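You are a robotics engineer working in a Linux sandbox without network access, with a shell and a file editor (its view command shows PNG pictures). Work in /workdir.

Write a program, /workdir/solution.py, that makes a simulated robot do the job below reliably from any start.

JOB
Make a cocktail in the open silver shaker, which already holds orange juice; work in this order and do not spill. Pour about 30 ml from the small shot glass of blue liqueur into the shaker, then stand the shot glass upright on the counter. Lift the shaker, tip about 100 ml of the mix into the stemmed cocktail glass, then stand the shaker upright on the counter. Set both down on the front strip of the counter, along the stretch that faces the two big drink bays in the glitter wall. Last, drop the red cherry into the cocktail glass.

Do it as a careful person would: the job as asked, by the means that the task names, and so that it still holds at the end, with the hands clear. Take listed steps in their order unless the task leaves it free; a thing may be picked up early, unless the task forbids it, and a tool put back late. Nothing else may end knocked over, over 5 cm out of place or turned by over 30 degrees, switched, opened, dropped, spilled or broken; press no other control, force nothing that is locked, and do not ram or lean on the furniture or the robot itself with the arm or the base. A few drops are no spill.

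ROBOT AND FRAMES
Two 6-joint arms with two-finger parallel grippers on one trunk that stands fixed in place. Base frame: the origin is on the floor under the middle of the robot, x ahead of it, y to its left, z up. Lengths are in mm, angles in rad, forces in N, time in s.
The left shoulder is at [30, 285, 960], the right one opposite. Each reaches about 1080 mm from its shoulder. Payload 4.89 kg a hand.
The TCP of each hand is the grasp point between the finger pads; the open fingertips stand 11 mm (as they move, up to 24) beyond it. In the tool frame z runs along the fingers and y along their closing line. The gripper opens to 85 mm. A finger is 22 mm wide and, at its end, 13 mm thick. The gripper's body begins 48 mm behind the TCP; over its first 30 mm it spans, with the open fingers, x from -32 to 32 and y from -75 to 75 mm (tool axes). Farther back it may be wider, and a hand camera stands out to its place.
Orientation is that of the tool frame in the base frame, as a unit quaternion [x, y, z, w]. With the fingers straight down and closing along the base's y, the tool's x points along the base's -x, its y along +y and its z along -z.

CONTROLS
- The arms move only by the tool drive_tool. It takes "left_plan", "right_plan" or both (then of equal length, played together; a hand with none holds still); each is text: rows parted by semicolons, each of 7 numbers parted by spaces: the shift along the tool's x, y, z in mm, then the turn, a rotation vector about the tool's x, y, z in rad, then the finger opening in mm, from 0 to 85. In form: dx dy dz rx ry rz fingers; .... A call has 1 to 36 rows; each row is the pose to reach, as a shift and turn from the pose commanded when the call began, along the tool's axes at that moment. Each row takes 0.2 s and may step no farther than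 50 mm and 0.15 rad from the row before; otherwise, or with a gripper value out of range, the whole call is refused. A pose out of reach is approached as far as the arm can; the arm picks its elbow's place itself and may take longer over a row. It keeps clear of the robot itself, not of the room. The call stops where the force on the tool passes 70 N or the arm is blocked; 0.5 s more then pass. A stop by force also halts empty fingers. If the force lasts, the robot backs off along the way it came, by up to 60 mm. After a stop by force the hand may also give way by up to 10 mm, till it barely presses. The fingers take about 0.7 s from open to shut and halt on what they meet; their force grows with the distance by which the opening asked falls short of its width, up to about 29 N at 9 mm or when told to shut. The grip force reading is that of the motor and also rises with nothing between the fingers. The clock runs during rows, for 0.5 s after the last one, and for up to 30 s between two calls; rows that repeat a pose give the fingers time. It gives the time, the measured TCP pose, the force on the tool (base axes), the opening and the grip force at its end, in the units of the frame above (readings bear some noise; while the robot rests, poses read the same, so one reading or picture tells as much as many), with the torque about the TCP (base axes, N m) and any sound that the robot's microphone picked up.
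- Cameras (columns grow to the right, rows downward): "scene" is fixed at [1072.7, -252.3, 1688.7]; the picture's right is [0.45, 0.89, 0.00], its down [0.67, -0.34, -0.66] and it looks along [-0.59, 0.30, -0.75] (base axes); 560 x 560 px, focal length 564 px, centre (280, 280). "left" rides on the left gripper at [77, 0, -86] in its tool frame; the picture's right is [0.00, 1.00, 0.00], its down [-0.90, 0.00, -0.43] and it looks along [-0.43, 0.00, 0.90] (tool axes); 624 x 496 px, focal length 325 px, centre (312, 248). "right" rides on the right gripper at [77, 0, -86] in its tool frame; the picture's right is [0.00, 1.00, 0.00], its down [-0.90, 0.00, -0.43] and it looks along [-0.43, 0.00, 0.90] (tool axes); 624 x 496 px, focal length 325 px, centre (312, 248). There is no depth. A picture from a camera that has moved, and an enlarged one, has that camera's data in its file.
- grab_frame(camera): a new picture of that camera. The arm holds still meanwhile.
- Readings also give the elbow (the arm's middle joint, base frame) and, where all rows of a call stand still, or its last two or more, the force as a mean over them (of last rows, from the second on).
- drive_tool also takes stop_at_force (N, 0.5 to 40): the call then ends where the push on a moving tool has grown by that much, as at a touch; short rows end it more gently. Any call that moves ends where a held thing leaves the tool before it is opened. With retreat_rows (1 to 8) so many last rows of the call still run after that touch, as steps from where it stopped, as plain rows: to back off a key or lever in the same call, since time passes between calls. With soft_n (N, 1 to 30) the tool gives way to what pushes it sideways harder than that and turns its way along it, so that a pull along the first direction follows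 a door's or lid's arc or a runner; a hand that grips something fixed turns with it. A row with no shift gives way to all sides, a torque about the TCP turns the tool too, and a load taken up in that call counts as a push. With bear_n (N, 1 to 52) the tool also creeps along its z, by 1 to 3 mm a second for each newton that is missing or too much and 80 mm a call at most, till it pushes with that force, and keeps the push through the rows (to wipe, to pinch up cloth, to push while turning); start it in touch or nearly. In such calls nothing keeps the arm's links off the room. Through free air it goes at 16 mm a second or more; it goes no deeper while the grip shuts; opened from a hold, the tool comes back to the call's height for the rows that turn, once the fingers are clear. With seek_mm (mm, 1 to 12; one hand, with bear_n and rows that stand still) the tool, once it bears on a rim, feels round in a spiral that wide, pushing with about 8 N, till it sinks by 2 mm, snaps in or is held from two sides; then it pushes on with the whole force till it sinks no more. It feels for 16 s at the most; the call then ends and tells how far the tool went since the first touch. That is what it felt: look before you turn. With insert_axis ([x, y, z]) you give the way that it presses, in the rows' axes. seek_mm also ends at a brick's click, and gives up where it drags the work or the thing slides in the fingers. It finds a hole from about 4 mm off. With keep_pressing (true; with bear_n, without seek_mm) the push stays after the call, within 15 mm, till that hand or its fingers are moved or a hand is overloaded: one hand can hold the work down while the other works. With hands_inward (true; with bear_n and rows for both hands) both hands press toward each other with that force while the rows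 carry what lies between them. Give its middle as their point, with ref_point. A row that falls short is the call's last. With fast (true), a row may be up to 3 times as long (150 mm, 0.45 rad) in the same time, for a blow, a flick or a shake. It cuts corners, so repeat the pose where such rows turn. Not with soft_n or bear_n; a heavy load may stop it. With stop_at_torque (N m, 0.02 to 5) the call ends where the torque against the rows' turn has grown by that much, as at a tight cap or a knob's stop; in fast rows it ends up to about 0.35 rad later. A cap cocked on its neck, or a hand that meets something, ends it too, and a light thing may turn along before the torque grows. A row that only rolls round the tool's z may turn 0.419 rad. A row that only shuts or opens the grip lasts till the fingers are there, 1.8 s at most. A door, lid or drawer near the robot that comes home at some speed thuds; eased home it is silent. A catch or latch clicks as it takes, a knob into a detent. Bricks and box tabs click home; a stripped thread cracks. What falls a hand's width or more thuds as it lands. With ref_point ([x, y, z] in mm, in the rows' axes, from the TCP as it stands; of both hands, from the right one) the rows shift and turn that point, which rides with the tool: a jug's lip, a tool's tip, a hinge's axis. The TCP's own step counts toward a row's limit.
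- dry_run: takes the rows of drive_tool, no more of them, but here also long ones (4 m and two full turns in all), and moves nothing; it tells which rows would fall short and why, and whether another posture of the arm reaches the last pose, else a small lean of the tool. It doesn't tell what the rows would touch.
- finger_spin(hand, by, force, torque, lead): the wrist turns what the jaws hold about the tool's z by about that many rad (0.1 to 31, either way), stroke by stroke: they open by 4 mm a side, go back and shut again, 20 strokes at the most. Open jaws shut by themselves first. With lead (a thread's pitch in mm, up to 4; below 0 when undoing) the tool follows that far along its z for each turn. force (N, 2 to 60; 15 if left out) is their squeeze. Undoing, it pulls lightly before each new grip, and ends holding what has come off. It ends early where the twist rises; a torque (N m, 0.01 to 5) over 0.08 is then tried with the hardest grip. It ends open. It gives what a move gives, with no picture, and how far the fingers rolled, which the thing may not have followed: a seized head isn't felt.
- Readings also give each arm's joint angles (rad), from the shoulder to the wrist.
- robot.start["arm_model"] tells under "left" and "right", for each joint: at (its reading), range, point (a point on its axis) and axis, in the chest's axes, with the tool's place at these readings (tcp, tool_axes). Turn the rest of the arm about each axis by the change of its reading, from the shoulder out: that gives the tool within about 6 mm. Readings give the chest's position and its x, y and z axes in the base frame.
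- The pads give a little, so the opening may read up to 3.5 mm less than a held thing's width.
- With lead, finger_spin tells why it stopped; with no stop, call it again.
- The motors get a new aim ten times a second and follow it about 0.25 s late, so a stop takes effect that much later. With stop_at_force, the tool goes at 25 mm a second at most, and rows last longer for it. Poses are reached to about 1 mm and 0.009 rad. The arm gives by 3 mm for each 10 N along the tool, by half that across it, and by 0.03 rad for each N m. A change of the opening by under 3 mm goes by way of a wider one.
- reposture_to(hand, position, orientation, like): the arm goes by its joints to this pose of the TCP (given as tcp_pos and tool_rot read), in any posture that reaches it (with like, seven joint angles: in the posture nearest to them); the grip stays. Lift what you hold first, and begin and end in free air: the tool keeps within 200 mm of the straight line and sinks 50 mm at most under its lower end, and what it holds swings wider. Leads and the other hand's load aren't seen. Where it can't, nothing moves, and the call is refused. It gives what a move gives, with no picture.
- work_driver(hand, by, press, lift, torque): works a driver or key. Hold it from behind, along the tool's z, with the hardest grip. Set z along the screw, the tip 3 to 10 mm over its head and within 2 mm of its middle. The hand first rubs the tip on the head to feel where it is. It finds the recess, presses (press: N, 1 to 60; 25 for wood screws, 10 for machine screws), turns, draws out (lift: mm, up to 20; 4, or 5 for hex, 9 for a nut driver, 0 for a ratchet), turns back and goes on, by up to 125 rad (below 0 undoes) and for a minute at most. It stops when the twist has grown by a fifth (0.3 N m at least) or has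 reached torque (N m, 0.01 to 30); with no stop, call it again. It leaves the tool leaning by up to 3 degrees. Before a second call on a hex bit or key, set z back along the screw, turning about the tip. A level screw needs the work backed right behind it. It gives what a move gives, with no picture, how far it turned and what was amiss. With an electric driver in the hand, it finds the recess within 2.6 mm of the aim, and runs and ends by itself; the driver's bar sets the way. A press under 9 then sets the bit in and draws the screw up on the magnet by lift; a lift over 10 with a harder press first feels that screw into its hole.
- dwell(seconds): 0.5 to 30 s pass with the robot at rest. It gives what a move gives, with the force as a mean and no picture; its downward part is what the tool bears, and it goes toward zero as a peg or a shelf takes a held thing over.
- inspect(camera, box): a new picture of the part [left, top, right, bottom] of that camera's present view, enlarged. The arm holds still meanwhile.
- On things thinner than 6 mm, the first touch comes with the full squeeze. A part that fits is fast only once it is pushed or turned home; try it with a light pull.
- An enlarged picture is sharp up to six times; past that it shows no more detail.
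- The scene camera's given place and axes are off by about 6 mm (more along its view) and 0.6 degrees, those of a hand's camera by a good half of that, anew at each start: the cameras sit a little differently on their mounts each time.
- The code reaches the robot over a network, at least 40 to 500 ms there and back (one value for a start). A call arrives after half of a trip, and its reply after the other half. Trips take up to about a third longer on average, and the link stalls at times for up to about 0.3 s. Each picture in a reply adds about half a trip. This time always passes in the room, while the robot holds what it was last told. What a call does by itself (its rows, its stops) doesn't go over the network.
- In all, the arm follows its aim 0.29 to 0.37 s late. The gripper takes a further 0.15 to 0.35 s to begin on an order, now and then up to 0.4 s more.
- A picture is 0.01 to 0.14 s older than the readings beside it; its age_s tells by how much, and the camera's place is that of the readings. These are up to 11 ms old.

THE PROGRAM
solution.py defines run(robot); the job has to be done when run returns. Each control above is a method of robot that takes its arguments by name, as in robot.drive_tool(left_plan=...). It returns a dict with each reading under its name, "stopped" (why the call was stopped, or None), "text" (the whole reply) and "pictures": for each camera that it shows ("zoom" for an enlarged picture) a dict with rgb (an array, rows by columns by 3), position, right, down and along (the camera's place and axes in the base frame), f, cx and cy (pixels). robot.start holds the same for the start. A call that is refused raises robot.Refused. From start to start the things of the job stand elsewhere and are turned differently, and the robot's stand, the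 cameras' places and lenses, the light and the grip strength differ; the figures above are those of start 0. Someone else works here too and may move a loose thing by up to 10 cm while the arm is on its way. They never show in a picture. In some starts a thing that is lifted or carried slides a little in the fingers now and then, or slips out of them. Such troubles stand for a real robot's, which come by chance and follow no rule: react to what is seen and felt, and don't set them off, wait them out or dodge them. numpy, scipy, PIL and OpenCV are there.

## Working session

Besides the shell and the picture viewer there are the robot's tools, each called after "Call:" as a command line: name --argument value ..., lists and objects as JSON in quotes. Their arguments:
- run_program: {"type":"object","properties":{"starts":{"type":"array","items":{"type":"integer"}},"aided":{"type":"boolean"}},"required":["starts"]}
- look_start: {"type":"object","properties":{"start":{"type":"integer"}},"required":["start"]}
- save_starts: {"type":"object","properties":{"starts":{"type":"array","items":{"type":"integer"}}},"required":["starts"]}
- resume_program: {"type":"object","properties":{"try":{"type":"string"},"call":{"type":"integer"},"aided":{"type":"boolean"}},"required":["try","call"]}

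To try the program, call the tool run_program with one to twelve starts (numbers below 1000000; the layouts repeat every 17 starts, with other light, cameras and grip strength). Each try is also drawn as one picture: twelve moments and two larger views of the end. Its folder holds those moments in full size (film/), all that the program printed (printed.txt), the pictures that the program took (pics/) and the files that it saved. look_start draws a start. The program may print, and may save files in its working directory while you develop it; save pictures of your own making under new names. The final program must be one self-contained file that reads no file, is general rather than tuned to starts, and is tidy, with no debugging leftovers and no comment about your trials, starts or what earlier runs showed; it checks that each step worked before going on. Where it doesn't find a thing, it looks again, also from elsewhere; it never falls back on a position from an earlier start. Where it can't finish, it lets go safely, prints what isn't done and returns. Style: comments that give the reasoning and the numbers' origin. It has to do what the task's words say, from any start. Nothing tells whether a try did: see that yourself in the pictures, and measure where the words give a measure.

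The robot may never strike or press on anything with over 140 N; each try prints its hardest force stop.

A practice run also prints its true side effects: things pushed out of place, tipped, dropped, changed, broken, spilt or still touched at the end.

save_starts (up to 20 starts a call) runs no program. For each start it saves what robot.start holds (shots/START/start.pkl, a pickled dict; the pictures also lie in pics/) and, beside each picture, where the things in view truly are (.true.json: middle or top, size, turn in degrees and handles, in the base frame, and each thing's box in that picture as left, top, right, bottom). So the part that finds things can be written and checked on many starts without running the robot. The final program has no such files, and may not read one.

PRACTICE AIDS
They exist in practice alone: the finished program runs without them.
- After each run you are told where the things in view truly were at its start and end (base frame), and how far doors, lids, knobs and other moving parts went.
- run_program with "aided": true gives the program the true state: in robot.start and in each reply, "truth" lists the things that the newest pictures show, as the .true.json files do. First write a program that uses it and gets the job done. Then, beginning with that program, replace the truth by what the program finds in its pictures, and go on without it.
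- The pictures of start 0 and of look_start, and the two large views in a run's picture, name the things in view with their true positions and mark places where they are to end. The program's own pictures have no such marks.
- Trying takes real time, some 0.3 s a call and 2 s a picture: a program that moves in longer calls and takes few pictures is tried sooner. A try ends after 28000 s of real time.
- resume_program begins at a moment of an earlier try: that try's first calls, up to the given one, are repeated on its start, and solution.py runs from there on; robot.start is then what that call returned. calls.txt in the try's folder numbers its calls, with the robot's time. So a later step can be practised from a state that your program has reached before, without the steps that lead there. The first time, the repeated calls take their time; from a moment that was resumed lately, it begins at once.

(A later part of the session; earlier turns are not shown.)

```bash
cd /workdir && ls -la . dev runs | head -100 && cat dev/build.sh && wc -l dev/p*.py dev/tail.py
```

```text
.:
total 120
drwxr-xr-x  7 agent agent  4096 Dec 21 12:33 .
drwxr-xr-x 22 root  root   4096 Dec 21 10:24 ..
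drwxr-xr-x  2 agent agent  4096 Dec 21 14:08 dev
drwxr-xr-x  2 agent agent  4096 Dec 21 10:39 pics
drwxr-xr-x 39 agent agent  4096 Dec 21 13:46 runs
drwxr-xr-x 19 agent agent  4096 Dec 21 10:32 shots
-rw-r--r--  1 agent agent 86166 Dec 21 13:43 solution.py
drwxr-xr-x  3 agent agent  4096 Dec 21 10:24 start0
-rw-r--r--  1 agent agent  1023 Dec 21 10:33 tab.py

dev:
total 284
drwxr-xr-x 2 agent agent  4096 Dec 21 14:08 .
drwxr-xr-x 7 agent agent  4096 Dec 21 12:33 ..
-rw-r--r-- 1 agent agent  4786 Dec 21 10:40 base.py
-rw-r--r-- 1 agent agent   197 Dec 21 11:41 build.sh
-rw-r--r-- 1 agent agent 81084 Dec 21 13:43 clean.py
-rw-r--r-- 1 agent agent   261 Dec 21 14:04 ed.py
-rw-r--r-- 1 agent agent   436 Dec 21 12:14 lg.sh
-rw-r--r-- 1 agent agent  1327 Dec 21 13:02 lib.py
-rw-r--r-- 1 agent agent   420 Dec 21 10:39 mont.py
-rw-r--r-- 1 agent agent  3357 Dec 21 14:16 p1_head.py
-rw-r--r-- 1 agent agent 24532 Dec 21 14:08 p2_see.py
-rw-r--r-- 1 agent agent 25656 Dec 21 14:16 p3_plan.py
-rw-r--r-- 1 agent agent 30288 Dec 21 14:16 p4_job.py
-rw-r--r-- 1 agent agent  1138 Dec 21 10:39 rect.py
-rw-r--r-- 1 agent agent  8345 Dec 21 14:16 sim.py
-rw-r--r-- 1 agent agent   711 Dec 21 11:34 t_bay.py
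-rw-r--r-- 1 agent agent   447 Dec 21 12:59 t_close.py
-rw-r--r-- 1 agent agent   597 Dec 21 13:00 t_close2.py
-rw-r--r-- 1 agent agent  1021 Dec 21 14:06 t_col.py
-rw-r--r-- 1 agent agent   853 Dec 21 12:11 t_held.py
-rw-r--r-- 1 agent agent   726 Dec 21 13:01 t_held2.py
-rw-r--r-- 1 agent agent   793 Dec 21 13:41 t_lev.py
-rw-r--r-- 1 agent agent   301 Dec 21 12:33 t_plan.py
-rw-r--r-- 1 agent agent  1537 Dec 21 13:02 t_reg.py
-rw-r--r-- 1 agent agent   972 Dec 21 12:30 t_rim.py
-rw-r--r-- 1 agent agent  2080 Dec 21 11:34 t_see.py
-rw-r--r-- 1 agent agent   470 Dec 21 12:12 t_spot.py
-rw-r--r-- 1 agent agent   758 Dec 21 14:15 t_x.py
-rw-r--r-- 1 agent agent   827 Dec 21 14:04 t_y.py
-rw-r--r-- 1 agent agent  5386 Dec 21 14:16 tail.py

runs:
total 156
drwxr-xr-x 39 agent agent 4096 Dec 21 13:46 .
drwxr-xr-x  7 agent agent 4096 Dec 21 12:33 ..
drwxr-xr-x  3 agent agent 4096 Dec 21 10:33 002_start1
drwxr-xr-x  4 agent agent 4096 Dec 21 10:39 003_start0
drwxr-xr-x  4 agent agent 4096 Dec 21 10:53 004_start0
drwxr-xr-x  4 agent agent 4096 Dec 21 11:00 005_start0
drwxr-xr-x  4 agent agent 4096 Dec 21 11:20 006_start0
drwxr-xr-x  4 agent agent 4096 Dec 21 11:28 007_start1
drwxr-xr-x  4 agent agent 4096 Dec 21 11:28 007_start15
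drwxr-xr-x  4 agent agent 4096 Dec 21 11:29 007_start19
drwxr-xr-x  4 agent agent 4096 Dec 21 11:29 007_start27
drwxr-xr-x  4 agent agent 4096 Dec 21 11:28 007_start3
drwxr-xr-x  4 agent agent 4096 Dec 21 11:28 007_start4
drwxr-xr-x  4 agent agent 4096 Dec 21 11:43 008_start0
drwxr-xr-x  4 agent agent 4096 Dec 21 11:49 009_start0
drwxr-xr-x  4 agent agent 4096 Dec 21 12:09 010_start0
drwxr-xr-x  4 agent agent 4096 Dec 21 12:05 010_start2
drwxr-xr-x  4 agent agent 4096 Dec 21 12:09 010_start4
drwxr-xr-x  4 agent agent 4096 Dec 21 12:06 010_start6
drwxr-xr-x  4 agent agent 4096 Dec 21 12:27 011_start0
drwxr-xr-x  4 agent agent 4096 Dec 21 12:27 011_start2
drwxr-xr-x  4 agent agent 4096 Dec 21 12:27 011_start4
drwxr-xr-x  4 agent agent 4096 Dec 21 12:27 011_start6
drwxr-xr-x  4 agent agent 4096 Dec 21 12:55 012_start1
drwxr-xr-x  4 agent agent 4096 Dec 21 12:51 012_start3
drwxr-xr-x  4 agent agent 4096 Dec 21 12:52 012_start6
drwxr-xr-x  4 agent agent 4096 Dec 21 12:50 012_start9
drwxr-xr-x  4 agent agent 4096 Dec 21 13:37 013_start3
drwxr-xr-x  4 agent agent 4096 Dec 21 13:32 013_start5
drwxr-xr-x  4 agent agent 4096 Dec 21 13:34 013_start7
drwxr-xr-x  4 agent agent 4096 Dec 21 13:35 013_start9
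drwxr-xr-x  4 agent agent 4096 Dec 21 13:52 014_start10
drwxr-xr-x  4 agent agent 4096 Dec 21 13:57 014_start11
drwxr-xr-x  4 agent agent 4096 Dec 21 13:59 014_start12
drwxr-xr-x  4 agent agent 4096 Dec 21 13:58 014_start13
drwxr-xr-x  4 agent agent 4096 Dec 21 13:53 014_start14
drwxr-xr-x  4 agent agent 4096 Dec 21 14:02 014_start15
drwxr-xr-x  4 agent agent 4096 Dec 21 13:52 014_start5
drwxr-xr-x  4 agent agent 4096 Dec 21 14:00 014_start8
cd /workdir; cat dev/p1_head.py dev/p2_see.py dev/p3_plan.py dev/p4_job.py > dev/clean.py
if [ "$1" = final ]; then cp dev/clean.py solution.py; else cat dev/clean.py dev/tail.py > solution.py; fi
   96 dev/p1_head.py
  455 dev/p2_see.py
  479 dev/p3_plan.py
  650 dev/p4_job.py
   78 dev/tail.py
 1758 total
```

```bash
cd /workdir && cat dev/p1_head.py
```

```text
"""Mix a cocktail: shot glass -> shaker -> stemmed glass, then the cherry.

Units are mm, rad, ml and N in the robot's base frame. The file has four parts:
seeing (rims, colours, liquid levels), the robot's geometry, planning against
what was seen, and the job itself with a check after every step.
"""
import functools
import itertools
import math
from collections import namedtuple

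import cv2
import numpy as np
from scipy import ndimage, optimize
from scipy.spatial.transform import Rotation

UP = np.array([0.0, 0.0, 1.0])
rad = math.radians

COUNTER = 820.0  # height of the bar's top over the floor

# Outer shape of the things, as radius over height; the last pair is the rim.
# Measured in rectified side views of each thing.
Shape = namedtuple("Shape", "z r")
SHAPES = {
    "shot glass": Shape((0, 60), (18.5, 24.7)),
    "shaker": Shape((0, 165), (31.5, 41.2)),
    "cocktail glass": Shape((0, 14, 35, 60, 115, 140), (36, 36, 22, 22, 51, 51)),  # a hull round the stem
    "cherry": Shape((0, 19), (10, 10)),
    "tumbler": Shape((0, 92), (36, 39.5)),
    "jigger": Shape((0, 88), (21, 22)),
}
SHOT, SHAKER, GLASS, CHERRY = "shot glass", "shaker", "cocktail glass", "cherry"
# Radius of the line that a rim draws in a picture: the middle of a glass wall,
# the very edge of a metal one.
RIM_LINE = {SHOT: 23.7, SHAKER: 40.8, GLASS: 50.2, "tumbler": 38.5, "jigger": 21.3}
# The hollow of the two vessels that are poured from. The shot glass has a 14 mm base and
# a wall of 3 to 4 mm, sized so that the volume at a level agrees with the liqueur's weight.
HOLLOW = {SHOT: Shape((14, 60), (16.0, 21.9)), SHAKER: Shape((2, 165), (30.7, 40.4))}
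# The hollow of the cocktail glass: its outline less a wall of 2.5 mm, checked by weight too.
BOWL = Shape((83, 86, 96, 106, 116, 122, 128, 140), (0, 11.3, 25.3, 36.4, 43.8, 46.7, 48.5, 48.5))

SHOT_ML, DRINK_ML = 30.0, 100.0


class GiveUp(Exception):
    """A step cannot be done, or was seen to have failed for good."""


def height(kind):
    return SHAPES[kind].z[-1]


def radius(kind, z):
    return np.interp(z, *SHAPES[kind])


def at(xy, z):
    """The point z above the counter at xy."""
    return np.array([xy[0], xy[1], COUNTER + z])


def turn(vector):
    return Rotation.from_rotvec(vector).as_matrix()


def heading(angle):
    return np.array([math.cos(angle), math.sin(angle), 0.0])


def wrap(angle, middle=0.0):
    return (angle - middle + math.pi) % (2 * math.pi) - math.pi + middle


def upright_ml(hollow, level):
    """What an upright vessel holds when filled to this height."""
    z = np.linspace(hollow.z[0], max(level, hollow.z[0]), 200)
    return float(np.mean(math.pi * np.interp(z, *hollow) ** 2) * (z[-1] - z[0])) / 1000


def kept_ml(kind, tilt):
    """What stays in a vessel tilted this far: all below the level of its lip."""
    hollow = HOLLOW[kind]
    z = np.linspace(hollow.z[0], hollow.z[-1], 300)
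    r = np.interp(z, *hollow)
    chord = np.clip((hollow.r[-1] - (z[-1] - z) / math.tan(tilt)) / r, -1, 1)
    area = r * r * (np.arccos(chord) - chord * np.sqrt(1 - chord * chord))
    return float(np.mean(area) * (z[-1] - z[0])) / 1000


def tilt_keeping(kind, ml):
    """The tilt at which just this much stays in the vessel."""
    tilts = np.radians(np.arange(86.0, 1.0, -0.5))
    return float(np.interp(ml, [kept_ml(kind, t) for t in tilts], tilts))
```

```bash
cd /workdir && cat dev/p4_job.py | head -420
```

```text
# ------------------------------------------------------------------- the arms

class Upset(Exception):
    """Something went otherwise than planned; the step can be taken up again."""


def eased(leg, step, swing):
    """The rows of a leg, starting and ending at rest, at most step mm and swing rad apart."""
    move, length, angle = leg
    count = max(2, math.ceil(1.5 * max(length / step, angle / swing)))
    return [move(t * t * (3 - 2 * t)) for t in np.arange(1, count + 1) / count]


def drift(a, b):
    """How far the foot or the top of a held thing lies apart in two of its poses."""
    return max(np.linalg.norm(a.offset - b.offset + z * (a.rot - b.rot)[:, 2]) for z in (0, height(a.kind)))


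class Arm:
    """One arm: where it is told to be, what it holds, and what its camera sees."""

    def __init__(self, job, side):
        self.job, self.side = job, side
        self.asked, self.mount = OPEN, np.zeros(3)
        # How the held thing sits in the hand: as planned with, as grasped, and as last seen.
        self.load = self.grasped = self.seen = None
        self.aim = self.measured

    def read(self, name):
        return self.job.readings[f"{self.side}_{name}"]

    @property
    def measured(self):
        return Pose(np.array(self.read("tcp_pos")), Rotation.from_quat(self.read("tool_rot")).as_matrix())

    @property
    def setup(self):
        return Setup(self.side, self.read("joint angles")[5] < 0, self.read("gripper_width"), self.load)

    @property
    def other(self):
        return self.job.arms["right" if self.side == "left" else "left"]

    @property
    def balls(self):
        return arm_balls(self.setup, self.aim)

    @property
    def azimuth(self):
        """Where the fingers point, seen from above, as the held thing's own x axis tells."""
        x = self.aim.R @ self.load.rot[:, 0]
        return math.atan2(x[1], x[0])

    def rows(self, poses):
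        p, rot = self.aim
        return ";".join(" ".join(f"{v:.5f}" for v in (
            *(rot.T @ (pose.p - p)), *Rotation.from_matrix(rot.T @ pose.R).as_rotvec(), self.asked))
            for pose in poses)

    def arrive(self, goal):
        """Note where a call ended; True if that is at its goal.

        Rows count from the pose last commanded, which is not reported. The goal and
        the reading differ by about 1 mm at random, so the two are blended.
        """
        move, length, angle = between(goal, self.measured)
        there = length < 5 and angle < 0.035
        self.aim = move(0.3) if there else self.measured
        return there

    def follow(self, poses, **options):
        """Drive through rows; returns why it stopped, if a stop was asked for."""
        for k in range(0, len(poses), 36):
            rows = poses[k:k + 36]
            reply = self.job.call("drive_tool", **{f"{self.side}_plan": self.rows(rows)}, **options)
            there = self.arrive(rows[-1])
            if reply["stopped"]:
                self.aim = self.measured
            self.check_load()
            if reply["stopped"] and options:
                return reply["stopped"]
            if reply["stopped"] or not there:
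                raise Upset(f"the {self.side} arm fell short: {reply['stopped']}")
        return None

    def check_load(self):
        """The fingers press on, so they shut past a thing's least width once it is gone."""
        if self.load and self.read("gripper_width") < 2 * radius(self.load.kind, 0) - 4.5:
            kind, foot = self.load.kind, self.aim.p + self.aim.R @ self.load.offset
            self.load, self.job.bar.things[kind] = None, foot[:2]
            self.fingers(OPEN)
            self.straight(shifted(self.aim, 60 * UP))
            raise Upset(f"the {kind} slipped out")

    def travel(self, legs, step=None):
        """Drive along legs, ending each call at rest.

        With a vessel the peak is 130 mm/s; starting and stopping then tips the
        liquid by under 6 degrees, and the full shot glass has 16 to spare.
        """
        gentle = self.load is not None and self.load.kind != CHERRY
        step, swing = step or (26 if gentle else 45), 0.11 if gentle else 0.14
        call = []
        for move, length, angle in legs:
            pieces = math.ceil(len(eased((move, length, angle), step, swing)) / 35)
            for k in range(pieces):
                rows = eased((lambda t: move((k + t) / pieces), length / pieces, angle / pieces), step, swing)
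                if len(call) + len(rows) > 36:
                    self.follow(call)
                    call = []
                call += rows
        self.follow(call)

    def straight(self, *stops, step=None):
        self.travel([between(a, b) for a, b in zip((self.aim, *stops), stops)], step)

    def go(self, goal):
        """Move to a pose round whatever is in the way, sending the other arm off if it is."""
        legs = self.job.bar.route(self.setup, self.aim, goal, self.other.balls)
        if legs is None and not self.other.parked:
            self.other.park()
            legs = self.job.bar.route(self.setup, self.aim, goal, self.other.balls)
        if legs is None:
            raise Upset(f"no free way for the {self.side} arm")
        self.travel(legs)

    @property
    def parked(self):
        return np.linalg.norm(self.aim.p - park_pose(self.setup).p) < 20

    def park(self):
        if not self.parked:
            goal = park_pose(self.setup)
            legs = self.job.bar.route(self.setup, self.aim, goal, self.other.balls)
            if legs is None:
                raise Upset(f"no free way back for the {self.side} arm")
            self.travel(legs)

    def posture(self, flipped):
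        """Turn the wrist over, at the parking place: the tool swings up to 200 mm wide."""
        if self.setup.flipped == flipped:
            return
        self.park()
        goal = park_pose(self.setup._replace(flipped=flipped))
        joints = np.insert(solve_arm(self.side, flipped, goal)[0], 2, 0.0)
        self.job.call("reposture_to", hand=self.side, position=goal.p.tolist(),
                      orientation=Rotation.from_matrix(goal.R).as_quat().tolist(), like=joints.tolist())
        if not self.arrive(goal) or self.setup.flipped != flipped:
            raise Upset(f"the {self.side} wrist did not turn over")

    def fingers(self, opening):
        self.asked = opening
        self.follow([self.aim] * 5)

    def view_of(self, picture):
        """A picture just taken by this hand, with the mount's error taken out and the hand masked."""
        p, rot = self.measured
        view = View(picture, rot @ self.mount)
        for part in hand_parts(round(self.read("gripper_width")))[:8]:
            view.hide(p + (part + 1.5 * np.sign(part - part.mean(axis=0))) @ rot.T)
        view.hide(p + lattice((-32, 16), (-42, 42), (-80, -48)) @ rot.T)  # the palm is chamfered
        return view

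    def look(self):
        """A picture from this hand; it also tells whether a held vessel has slid."""
        view = self.view_of(self.job.call("grab_frame", camera=self.side)["pictures"][self.side])
        if self.load and self.load.kind != CHERRY:
            p, rot = self.measured
            fit = fit_held(view, self.load.kind, p + rot @ self.load.offset, rot @ self.load.rot, p)
            seen = fit and Load(self.load.kind, rot.T @ (fit[0] - p), rot.T @ fit[1])
            self.seen = seen
            if seen and drift(seen, self.load) > 4.5:  # the fit itself wavers by up to 3 mm
                self.load = seen
        if self.load:
            view.hide(load_points(self.load, self.measured))
        return view

    @property
    def loose(self):
        """Whether the held thing has slid too far to be used so."""
        return drift(self.load, self.grasped) > 14

    def need_firm_hold(self):
        if self.loose:
            raise Upset(f"the {self.load.kind} slid in the fingers")

    def look_closely(self, point, half):
        """An enlarged picture reaching half mm to each side of a point."""
        p, rot = self.measured
        x, y, z = rot.T @ (point - p) - CAMERA
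        sine, cosine = math.sin(CAMERA_LEAN), math.cos(CAMERA_LEAN)
        lens = self.job.robot.start["pictures"][self.side]
        scale = lens["f"] / (cosine * z - sine * x)
        u, v, k = lens["cx"] + scale * y, lens["cy"] - scale * (cosine * x + sine * z), scale * half
        rows, columns = lens["rgb"].shape[:2]
        box = np.clip([u - k, v - 0.8 * k, u + k, v + 0.8 * k], 0, [columns, rows, columns, rows])
        reply = self.job.call("inspect", camera=self.side, box=[int(b) for b in box])
        return self.view_of(reply["pictures"]["zoom"])


# -------------------------------------------------------------------- the job

# Places from which both hands look over the counter: (x, y, z, pitch) left and right.
# From the last the right camera looks level, at the wall. The second tour is
# for what the first did not show.
TOURS = [[((590, 380, 1230, 75), (590, -340, 1230, 75)),
          ((750, 170, 1190, 80), (750, -150, 1190, 80)),
          ((590, 170, 1230, 75), (620, -170, 1230, 28))],
         [((520, 200, 1260, 82), (520, -120, 1260, 82)),
          ((740, 480, 1200, 75), (740, -420, 1200, 75)),
          ((660, 300, 1230, 70), (600, -20, 1200, 32))]]


class Job:
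    def __init__(self, robot):
        self.robot, self.readings = robot, dict(robot.start)
        self.arms = {side: Arm(self, side) for side in ("left", "right")}
        self.bar = None
        self.shot_had = None  # ml in the shot glass before pouring
        self.poured = {SHOT: 0.0, SHAKER: 0.0}
        self.wet_tilt = 0.0  # how far the shaker has been tilted with the drink running
        self.enough = set()  # the vessels that have been poured from as asked
        self.missed = {}  # kind -> the place at which a very near look did not show it

    def call(self, name, **arguments):
        reply = getattr(self.robot, name)(**arguments)
        self.readings.update(reply)
        return reply

    def holder(self, kind):
        return next((arm for arm in self.arms.values() if arm.load and arm.load.kind == kind), None)

    # ---- finding things

    def move_both(self, goals):
        legs = [between(arm.aim, goal) for arm, goal in zip(self.arms.values(), goals)]
        pace = max(leg[1] for leg in legs), max(leg[2] for leg in legs)
        plans = {f"{side}_plan": arm.rows(eased((leg[0], *pace), 45, 0.14))
                 for (side, arm), leg in zip(self.arms.items(), legs)}
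        self.call("drive_tool", **plans)
        for arm, goal in zip(self.arms.values(), goals):
            arm.arrive(goal)

    def survey(self):
        """Look the counter over with both hands, calibrate their cameras and map what is there."""
        arms = list(self.arms.values())
        shots = {arm: [(arm.view_of(self.robot.start["pictures"][arm.side]), arm.measured)] for arm in arms}
        edge = bays = None
        for tour in TOURS:
            for stop in tour:
                self.move_both([Pose(np.array(s[:3], float), tool_rot(0, rad(s[3]), False)) for s in stop])
                for arm in arms:
                    shots[arm].append((arm.look(), arm.measured))
            wall = shots[self.arms["right"]].pop()[0]
            for arm in arms:
                error = mount_error([view for view, _ in shots[arm][::-1]], *shots[arm][-1][1])
                arm.mount = arm.mount + error
                for view, pose in shots[arm]:
                    view.position += pose.R @ error
            views = [view for arm in arms for view, _ in shots[arm]]
            edge, bays = front_edge(views) or edge, bays or bay_stretch(wall)
            if edge is None or bays is None:
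                continue
            self.bar = Bar(edge, bays)
            for kind in (SHOT, SHAKER, GLASS, CHERRY):
                xy = find(views, kind, self.bar.low, self.bar.high)
                if xy is not None:
                    self.bar.things[kind] = xy
            if len(self.bar.things) == 4:
                break
        if self.bar is None:
            raise GiveUp("the counter's edge or the drink bays were not found")
        self.bar.map_clutter(views)
        self.move_both([park_pose(arm.setup) for arm in arms])

    def sight(self, view, kind):
        """Where one near picture shows a thing, or None; things get moved by up to 100 mm."""
        was = self.bar.things[kind]
        return find([view], kind, was - 130, was + 130, was, self.bar.rims(kind))

    def spot(self, view, kind):
        """Bring a thing's place up to date from one near picture; whether it was about there.

        If it does not show at all, it is searched for.
        """
        was, xy = self.bar.things[kind], self.sight(view, kind)
        if xy is None:
            self.search(kind)
            return False
        there = bool(np.linalg.norm(xy - was) < 10)
        self.bar.things[kind] = was + view.across(kind, xy, was)[:2] if there else xy
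        return there

    def still_there(self, arm, kind):
        """A last look from very near: the thing's place, or None if it has gone from there.

        The hand hides and shades much of it. So if a look from farther off has meanwhile
        shown it at the same place, missing it once more counts for nothing.
        """
        view, was = arm.look(), self.bar.things[kind]
        xy = self.sight(view, kind)
        if xy is not None and np.linalg.norm(xy - was) < 20 and np.linalg.norm(view.across(kind, xy, was)) < 8:
            return xy
        if kind in self.missed and np.linalg.norm(self.missed.pop(kind) - was) < 10:
            return was
        self.missed[kind], self.bar.things[kind] = was, was if xy is None else xy
        return None

    def search(self, kind):
        """Look for a thing from above with a free hand: round its last place, then all along."""
        bar = self.bar
        rounds = [([np.array([x, y]) for y in (450, 200, -50, -300) for x in bar.edge + np.array([100, 280])],
                   bar.low, bar.high)]
        if kind in bar.things:
            was = bar.things[kind]
            rounds.insert(0, ([was + d for d in ((20, 0), (-40, 90), (-40, -90))], was - 200, was + 200))
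        for places, low, high in rounds:
            views = []
            for xy in places:
                free = sorted((arm for arm in self.arms.values() if not arm.load),
                              key=lambda arm: (arm.side == "left") != (xy[1] > 0))
                for arm, elevation in [(a, e) for a in free for e in (65, 52, 40)]:
                    pose = camera_pose(at(xy, 60), bearing(arm.side, xy), rad(elevation), 400, arm.setup.flipped)
                    if bar.room(arm.setup, [pose], (), self.rivals()[arm.side]) > 20:
                        arm.other.park()
                        arm.go(pose)
                        views.append(arm.look())
                        break
            xy = find(views, kind, low, high, None, bar.rims(kind)) if views else None
            if xy is not None:
                bar.things[kind] = xy
                return
        raise GiveUp(f"the {kind} is not to be seen standing on the counter")

    # ---- taking and setting down

    def rivals(self):
        """For each arm, the other one as it stands when parked."""
        return {side: arm_balls(arm.other.setup, park_pose(arm.other.setup)) for side, arm in self.arms.items()}

    def close_in(self, arm, kind, way):
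        """Bring the open fingers round a thing, looking again on the way; back out if it has gone.

        The last leg ends at a touch. It takes 1.2 N to tip the shaker.
        """
        look, near, hold = way
        arm.straight(near, step=22)
        xy = self.still_there(arm, kind)
        if xy is not None:
            if arm.follow(eased(between(near, hold), 8, 0.1), stop_at_force=1.2 if kind == SHAKER else 2.5):
                xy = None
            elif kind != SHAKER:  # from level with its rim the shaker's place cannot be told
                xy = self.still_there(arm, kind)
        if xy is None:
            arm.straight(near, look, step=22)
            return False
        off = np.append(xy - self.bar.things[kind], 0)
        if kind == SHOT and np.linalg.norm(off) > 2:  # from so near its outline is good to 1 mm
            arm.straight(shifted(hold, off), step=14)
        return True

    def take(self, kind):
        """Grasp a thing and lift it off the counter; returns the arm."""
        arm = self.holder(kind)
        if arm and not arm.loose:
            return arm
        if arm:
            self.stand(arm)
        for needed in (kind, SHAKER if kind == SHOT else GLASS):
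            if needed not in self.bar.things:
                self.search(needed)
        for _ in range(5):
            grasp, was = self.bar.best_grasp(kind, self.rivals()), self.bar.things[kind]
            if grasp is None:
                raise GiveUp(f"no hand can get at the {kind}")
            arm = self.arms[grasp.setup.side]
            arm.other.park()
            arm.asked = grasp.setup.opening
            arm.posture(grasp.setup.flipped)
            arm.go(grasp.way[0])
            if self.spot(arm.look(), kind):
                way = [shifted(pose, np.append(self.bar.things[kind] - was, 0)) for pose in grasp.way]
                if self.close_in(arm, kind, way):
                    break
        else:
            raise Upset(f"the {kind} does not stay put")
        # 29 N for the vessels; for the cherry 6 mm short of its width, some 18 N.
        arm.fingers(14.0 if kind == CHERRY else 0.0)
        width = 2 * radius(kind, (arm.aim.p[2] - COUNTER) + (12 if kind == SHOT else 0))
        if not width - 4.5 < arm.read("gripper_width") < width + 5.5:
            arm.fingers(grasp.setup.opening)
            arm.straight(way[1], way[0], step=22)
            raise Upset(f"the fingers did not shut on the {kind}")
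        arm.load = arm.grasped = grasp.load
        del self.bar.things[kind]
        arm.straight(shifted(arm.aim, grasp.lift), step=14)
        arm.look()
        if arm.loose:
            self.lower(arm)
            raise Upset(f"the {kind} slid in the fingers")
        return arm

    def stand(self, arm):
        """Stand the held vessel on the strip, let go and draw back."""
        kind = arm.load.kind
        arm.other.park()
        pose = self.bar.best_stand(arm.setup, arm.aim.p[:2], arm.azimuth, self.rivals()[arm.side])
        if pose is None:
            raise GiveUp(f"there is no free spot for the {kind}")
        arm.go(shifted(pose, 45 * UP))
        arm.look()
        self.lower(arm)

    def lower(self, arm):
        """Put the held vessel straight down, upright, feeling for the counter; let go and draw back."""
        kind, foot = arm.load.kind, arm.aim.p + arm.aim.R @ arm.load.offset
        pose, usual = (holding_at(load, at(foot, 0), turn(arm.azimuth * UP)) for load in (arm.load, arm.grasped))
        over = max(foot[2] - COUNTER, 6)
        arm.straight(shifted(pose, over * UP), step=14)
        if not arm.follow([shifted(pose, z * UP) for z in np.arange(over - 3, -12, -3)], stop_at_force=2.5):
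```

```bash
cd /workdir && sed -n 420,650p dev/p4_job.py; cat dev/tail.py
```

```text
        if not arm.follow([shifted(pose, z * UP) for z in np.arange(over - 3, -12, -3)], stop_at_force=2.5):
            raise Upset(f"the {kind} did not meet the counter")
        self.bar.things[kind] = (arm.aim.p + arm.aim.R @ arm.load.offset)[:2]
        arm.load = None
        arm.fingers(OPEN)
        high = arm.aim.p[2] - usual.p[2]
        if kind == SHAKER and high > 6:  # near its mouth the open fingers would drag it along
            arm.straight(shifted(arm.aim, -high * UP), step=14)
        back = shifted(arm.aim, -75 * arm.aim.R[:, 2])
        arm.straight(back, *([shifted(back, 105 * UP)] if kind == SHAKER else []), step=25)

    def see_standing(self, kind, arm):
        """Whether a vessel stands upright on the strip: its rim is level and at its height."""
        if arm:
            self.spot(arm.look(), kind)
        else:
            self.search(kind)
        return self.bar.on_strip(self.bar.things[kind])

    def serve(self, kind, pour):
        """Pour from a vessel, unless that is done, and stand it on the strip."""
        if kind not in self.enough:
            pour(self.take(kind))
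            self.enough.add(kind)
        arm = self.holder(kind)
        if arm:
            self.stand(arm)
        if not self.see_standing(kind, arm):
            self.take(kind)
            raise Upset(f"the {kind} is not on the strip")

    # ---- pouring

    def tip(self, arm, pour, start, end, rate, hold=0):
        """Tilt at rate rad a second, easing off at the end, then stay for hold rows."""
        count = max(2, math.ceil(1.25 * abs(end - start) / (0.2 * rate)))
        share = np.interp(np.arange(count + 1) / count, (0, 0.1, 0.75, 0.9, 1), (0, 0.06, 0.86, 0.975, 1))
        first, *poses = self.bar.pour_poses(arm.load, pour, list(start + share * (end - start)) + [end] * hold)
        _, length, angle = between(arm.aim, first)
        if length > 3 or angle > 0.03:  # the vessel has slid, and is brought back over the mouth
            arm.straight(first, step=16)
        arm.follow(poses)

    def shot_ml(self, arm):
        """What the held shot glass holds; the level is read again from higher up if it is unclear."""
        for _ in range(3):
            view, (p, rot) = arm.look(), arm.measured
            level = arm.seen and shot_level(view, p + rot @ arm.seen.offset, rot @ arm.seen.rot)
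            if level:
                return upright_ml(HOLLOW[SHOT], level)
            arm.straight(shifted(arm.aim, 25 * UP), step=16)
        raise Upset("no liqueur is to be seen in the shot glass")

    def over_shaker(self, arm):
        """Bring the shot glass over the shaker, by way of 60 mm higher, where the camera sees the whole rim."""
        for _ in range(5):
            merit, pour = self.bar.best_pour(arm.setup, self.rivals()[arm.side], arm.azimuth)
            if merit < -15:
                raise GiveUp("there is no room to pour from the shot glass")
            arm.other.park()
            arm.go(shifted(self.bar.pour_poses(arm.load, pour, [0.0])[0], 60 * UP))
            if not self.spot(arm.look(), SHAKER):
                continue
            arm.need_firm_hold()
            arm.straight(self.bar.pour_poses(arm.load, pour, [0.0])[0], step=16)
            if self.still_there(arm, SHAKER) is not None and not arm.loose:
                return pour
            arm.straight(shifted(arm.aim, 60 * UP), step=16)
        raise Upset("the shaker does not stay put")

    def pour_shot(self, arm):
        """Tilt until just the rest stays in the glass, and check by the level that is left."""
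        has = self.shot_ml(arm)
        if self.shot_had is None and has < SHOT_ML + 5:
            raise Upset("the level in the shot glass is unclear")
        self.shot_had = self.shot_had or has
        rest = self.shot_had - SHOT_ML - 1  # the syrupy liqueur leaves its last ml very slowly
        for _ in range(3):
            self.poured[SHOT] = self.shot_had - has
            if self.poured[SHOT] > SHOT_ML - 5:
                return
            pour, tilt = self.over_shaker(arm), min(tilt_keeping(SHOT, rest), SHOT_TILT_MOST)
            self.tip(arm, pour, 0.0, tilt, rad(14), hold=10)
            self.tip(arm, pour, tilt, 0.0, rad(25), hold=5)  # the last drops fall from its foot
            arm.straight(shifted(arm.aim, 40 * UP), step=16)
            has = self.shot_ml(arm)
            rest -= SHOT_ML - (self.shot_had - has)
        self.poured[SHOT] = self.shot_had - has

    def plan_drink(self, arm):
        """The way to pour from the shaker, and the other hand's post for watching it."""
        plans = []
        for roll in (90, -90):
            merit, pour = self.bar.best_pour(arm.setup, self.rivals()[arm.side], arm.azimuth, [roll])
            if merit > -15:
                view, post = self.bar.best_watch(arm.other.setup, arm.setup, pour)
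                plans += [(merit + view, pour, post)] if post else []
        if not plans:
            raise GiveUp("there is no room to pour from the shaker and watch it")
        return max(plans, key=lambda plan: plan[0])[1:]

    def view_glass(self, watcher):
        return watcher.look_closely(at(self.bar.things[GLASS], height(GLASS) - 10), 130)

    def read_glass(self, watcher):
        """The ml in the cocktail glass, 0 if none shows; None if the glass is not in its place."""
        view = self.view_glass(watcher)
        xy = self.sight(view, GLASS)
        if xy is None or np.linalg.norm(xy - self.bar.things[GLASS]) > 14:
            return None
        level = bowl_level(view, xy)
        return upright_ml(BOWL, level) if level else 0.0

    def over_glass(self, arm):
        """Set the other hand to watch the cocktail glass, and bring the shaker, upright, beside it."""
        watcher = arm.other
        for _ in range(5):
            pour, post = self.plan_drink(arm)
            watcher.go(post)
            if self.spot(self.view_glass(watcher), GLASS):
                arm.go(self.bar.pour_poses(arm.load, pour, [0.0])[0])
                watcher.go(post)  # it may have had to make way
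                arm.look()
                arm.need_firm_hold()
                return pour
        raise Upset("the cocktail glass does not stay put")

    def pour_drink(self, arm):
        """Tilt in steps, each worth less than what is still missing, reading the level after each."""
        pour, tilt, portion = self.over_glass(arm), TILT_CLEAR, 0.0
        self.tip(arm, pour, 0.0, tilt, rad(22))
        for _ in range(14):
            arm.look()
            ml = self.read_glass(arm.other)
            if ml is None or arm.loose:
                break
            # Once the drink has shown, it cannot vanish: an unclear level is reckoned instead.
            self.poured[SHAKER] = ml or (self.poured[SHAKER] and self.poured[SHAKER] + portion)
            missing = DRINK_ML - self.poured[SHAKER]
            if missing < 7 or tilt >= SHAKER_TILT_MOST:  # some 4 ml follow while it tips back
                break
            # Until the drink shows, the lip may be dry or just wetted: go on by 70 ml. From then
            # on the shaker gives what its shape says, but the stream lags by up to 12 ml.
            portion = max(missing - 12, 2.5) if self.poured[SHAKER] else 70
            aim = tilt_keeping(SHAKER, kept_ml(SHAKER, max(tilt, self.wet_tilt)) - portion)
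            aim, flows = min(aim, SHAKER_TILT_MOST), aim > rad(68)
            self.tip(arm, pour, tilt, aim, rad(3.5 if flows else 9), hold=8 if flows else 2)
            tilt, self.wet_tilt = aim, aim if self.poured[SHAKER] else 0.0
        self.tip(arm, pour, tilt, TILT_CLEAR, rad(18), hold=4)
        self.tip(arm, pour, TILT_CLEAR, 0.0, rad(22))
        self.poured[SHAKER] = self.read_glass(arm.other) or self.poured[SHAKER]
        if self.poured[SHAKER] < DRINK_ML - 10:
            raise Upset("the pour had to be broken off")

    # ---- the cherry

    def cherry_over_glass(self):
        things = self.bar.things
        return CHERRY in things and np.linalg.norm(things[CHERRY] - things[GLASS]) < 30

    def drop_cherry(self, arm):
        for _ in range(5):
            merit, drop = self.bar.best_drop(arm.setup, self.rivals()[arm.side])
            if merit < -15:
                raise GiveUp("the cocktail glass is out of reach")
            was = self.bar.things[GLASS]
            arm.other.park()
            arm.go(shifted(drop, 70 * UP))  # from here the camera sees the rim beyond the tips
            if not self.spot(arm.look(), GLASS):
                continue
            arm.straight(shifted(drop, np.append(self.bar.things[GLASS] - was, 0)), step=16)
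            if self.still_there(arm, GLASS) is not None:
                break
            arm.straight(shifted(arm.aim, 70 * UP), step=16)
        else:
            raise Upset("the cocktail glass does not stay put")
        arm.load, self.bar.things[CHERRY] = None, self.bar.things[GLASS]
        arm.fingers(36.0)
        arm.straight(shifted(arm.aim, 90 * UP), step=25)

    def garnish(self):
        """Let the cherry go just over the drink. It sinks out of sight, so the check is
        that the glass is still under the hand and no cherry lies round it."""
        if not self.cherry_over_glass():
            self.drop_cherry(self.take(CHERRY))
        xy = self.bar.things[GLASS]
        arm = min(self.arms.values(), key=lambda arm: np.linalg.norm(arm.aim.p[:2] - xy))
        view = arm.look()
        stray = find([view], CHERRY, xy - 200, xy + 200)
        if stray is not None and np.linalg.norm(stray - view.on_level(view.project(at(xy, 117)), 9.5)[:2]) > 70:
            self.bar.things[CHERRY] = stray
            raise Upset("the cherry fell beside the glass")
        self.spot(view, GLASS)

    # ---- the whole

    def attempt(self, step):
        """Do a step, taking it up again after a slip, a missed grasp or a stop."""
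        for _ in range(5):
            try:
                return step()
            except (Upset, self.robot.Refused) as upset:
                print(f"Trying again: {upset}.")
        raise GiveUp("it went wrong five times")

    def wind_up(self):
        """Put down what is held, and take the hands away."""
        for arm in self.arms.values():
            try:
                if arm.load:
                    self.stand(arm)
                arm.park()
            except (GiveUp, Upset, self.robot.Refused) as trouble:
                print(f"The {arm.side} hand could not be cleared: {trouble}.")


def run(robot):
    job = Job(robot)
    steps = [("looking over the counter", job.survey),
             ("pouring the liqueur and standing the shot glass", lambda: job.serve(SHOT, job.pour_shot)),
             ("pouring the drink and standing the shaker", lambda: job.serve(SHAKER, job.pour_drink)),
             ("dropping in the cherry", job.garnish)]
    for k, (_, step) in enumerate(steps):
        try:
            job.attempt(step)
        except GiveUp as reason:
            print(f"Not done, because {reason}: " + "; ".join(name for name, _ in steps[k:]) + ".")
            break
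    if job.bar:
        job.wind_up()
    print(f"Poured {job.poured[SHOT]:.0f} ml of liqueur and {job.poured[SHAKER]:.0f} ml of the mix.")


# ---- development log (not part of the final program)
import pickle, time, sys
_LOG, _N = open("log.txt", "w"), [0]
def _log(*a): print(*a, file=_LOG, flush=True)
def _r(x, n=1): return np.round(np.asarray(x, float), n).tolist()
_call = Job.call
_NAMES = {SHOT: "shot glass", SHAKER: "cocktail shaker", GLASS: "cocktail glass", CHERRY: "cocktail cherry"}
_TRUTH = {}
def _logged(self, name, **kw):
    reply = _call(self, name, **kw); _N[0] += 1
    f, who = sys._getframe(1), []
    while f and f.f_code.co_name != "attempt": who.append(f.f_code.co_name); f = f.f_back
    who = [w for w in who if w[0] not in "<_"][::-1]
    side = kw.get("camera") or kw.get("hand") or ("left" if "left_plan" in kw else "right")
    extra = ""
    if "pictures" in reply and reply["pictures"]:
        for t in reply.get("truth") or []:
            for k, n in _NAMES.items():
                if t["name"] == n:
                    if k in _TRUTH and not self.holder(k) and np.linalg.norm(np.subtract(t["centre"], _TRUTH[k]["centre"])) > 2.5 and not _TRUTH[k].get("held"):
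                        extra += f" MOVED {k} {_TRUTH[k]['centre']}->{t['centre']}"
                    _TRUTH[k] = dict(t, held=bool(self.holder(k)))
                    a = self.holder(k)
                    if a:
                        p, R = a.measured
                        c = p + R @ (a.load.offset + a.load.rot[:, 2] * height(k) / 2)
                        ax = (R @ a.load.rot)
                        if np.linalg.norm(t['centre'] - c) > 4 or abs(t['tilt'] - math.degrees(math.acos(min(1, ax[2, 2])))) > 3 and k != CHERRY: extra += f" HELD {k} err {_r(ax.T @ (t['centre'] - c))} tilt {t['tilt']} vs {math.degrees(math.acos(min(1, ax[2, 2]))):.0f}"
        pic = list(reply["pictures"].values())[0]
        pickle.dump(dict(pic=pic, side=side, who=who, truth=reply.get("truth"), read={k: v for k, v in self.readings.items() if k not in ("pictures", "arm_model", "truth")},
                         mounts={s: a.mount for s, a in self.arms.items()}, loads={s: a.load and tuple(a.load) for s, a in self.arms.items()},
                         things=dict(self.bar.things) if self.bar else None), open(f"v{_N[0]:03d}.pkl", "wb"))
    a = self.arms.get(side)
    if name == "drive_tool" and self.bar:
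        g = ball_gap(*(arm_balls(b.setup, b.measured) for b in self.arms.values()))
        if g < 40: extra += f" ARMGAP {g:.0f}"
        if "short" in reply["text"] or "clear of" in reply["text"]: extra += " # " + reply["text"][:200].replace("\n", " ")
    _log(_N[0], self.readings["clock"], f"[{time.time() - _T0:.0f}]", name[:5], side[0], "/".join(who[1:] if who[:1] == ["serve"] else who), a and _r(a.measured.p, 0), a and a.read("gripper_width"), reply["stopped"] or "", reply.get("sound") or "", extra,
         *[l for l in reply["text"].split("\n") if "heard" in l or "sound" in l or "thud" in l])
    return reply
Job.call = _logged
def _trace(cls, name, show):
    old = getattr(cls, name)
    def new(self, *a, **k):
        t = time.process_time(); out = old(self, *a, **k); txt = show(self, out, *a)
        if not isinstance(txt, str): _log("   #", name, txt, f"cpu {time.process_time() - t:.1f}")
        return out
    setattr(cls, name, new)
_trace(Job, "spot", lambda s, o, v, k: (k, o, _r(s.bar.things[k] - _TRUTH[k]["centre"][:2]) if k in _TRUTH else _r(s.bar.things[k])))
_trace(Job, "shot_ml", lambda s, o, a: round(o, 1))
_trace(Job, "read_glass", lambda s, o, a: o and round(o, 1))
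_trace(Job, "plan_drink", lambda s, o, a: (_r(np.degrees(o[0][:2]), 0), o[0][2]))
_trace(Job, "search", lambda s, o, k: (k, _r(s.bar.things[k])))
_trace(Job, "sight", lambda s, o, v, k: (k, o is not None and _r(o - s.bar.things[k])) if sys._getframe(2).f_code.co_name == "still_there" else "")
CAL = False
def _weigh(job, arm):
    if CAL: _log("   # WEIGH", _r([job.call("dwell", seconds=30)[arm.side + "_mean force"][2] for _ in range(4 if arm.load.kind == SHOT else 2)], 2))
_tip = Job.tip
def _tipw(s, arm, pour, a, b, *r, **k):
    if a == 0: _weigh(s, arm)
    _tip(s, arm, pour, a, b, *r, **k)
    if b == 0: _weigh(s, arm)
    if b == 0 and arm.load.kind == SHOT and CAL:
        arm.straight(shifted(arm.aim, 40 * UP), step=16); s.shot_ml(arm)
        p2 = pour._replace(raised=12.0)
        for t in (100, 95, 90, 85, 80):
            if s.bar.room(arm.setup._replace(load=None), s.bar.pour_poses(arm.load, p2, np.radians([60, 70, t]))) > 3: break
        _log("   # empty at", t)
        _tip(s, arm, p2, 0.0, rad(t), rad(14), hold=30); _tip(s, arm, p2, rad(t), 0.0, rad(25), hold=3)
        arm.straight(s.bar.pour_poses(arm.load, pour, [0.0])[0]); _weigh(s, arm); s.shot_ml = lambda a: 19.0
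Job.tip = _tipw
_trace(Job, "survey", lambda s, o: (s.bar.edge, _r(s.bar.bays), len(s.bar.others), [_r(v - _TRUTH[k]['centre'][:2], 0) if k in _TRUTH else _r(v, 0) for k, v in s.bar.things.items()]))
_trace(Job, "tip", lambda s, o, a, p, x, y, *r: _r(np.degrees(y)))
_trace(Bar, "best_grasp", lambda s, o, k, r: o and (k, o.setup.side, _r(o.way[2].p, 0), _r(o.way[2].R[:, 2], 2), round(s.grasp_merit(o, r[o.setup.side]), 1)))
_trace(Arm, "look", lambda s, o: (_r([f[0] for f in fit_held.last[2]], 2), _r(fit_held.last[1][:3]), _r(np.degrees(fit_held.last[1][3:]), 0), _r(drift(s.load, s.grasped))) if s.load and s.load.kind != CHERRY and (s.seen is None or s.seen is s.load) else "")
_T0 = time.time()
```

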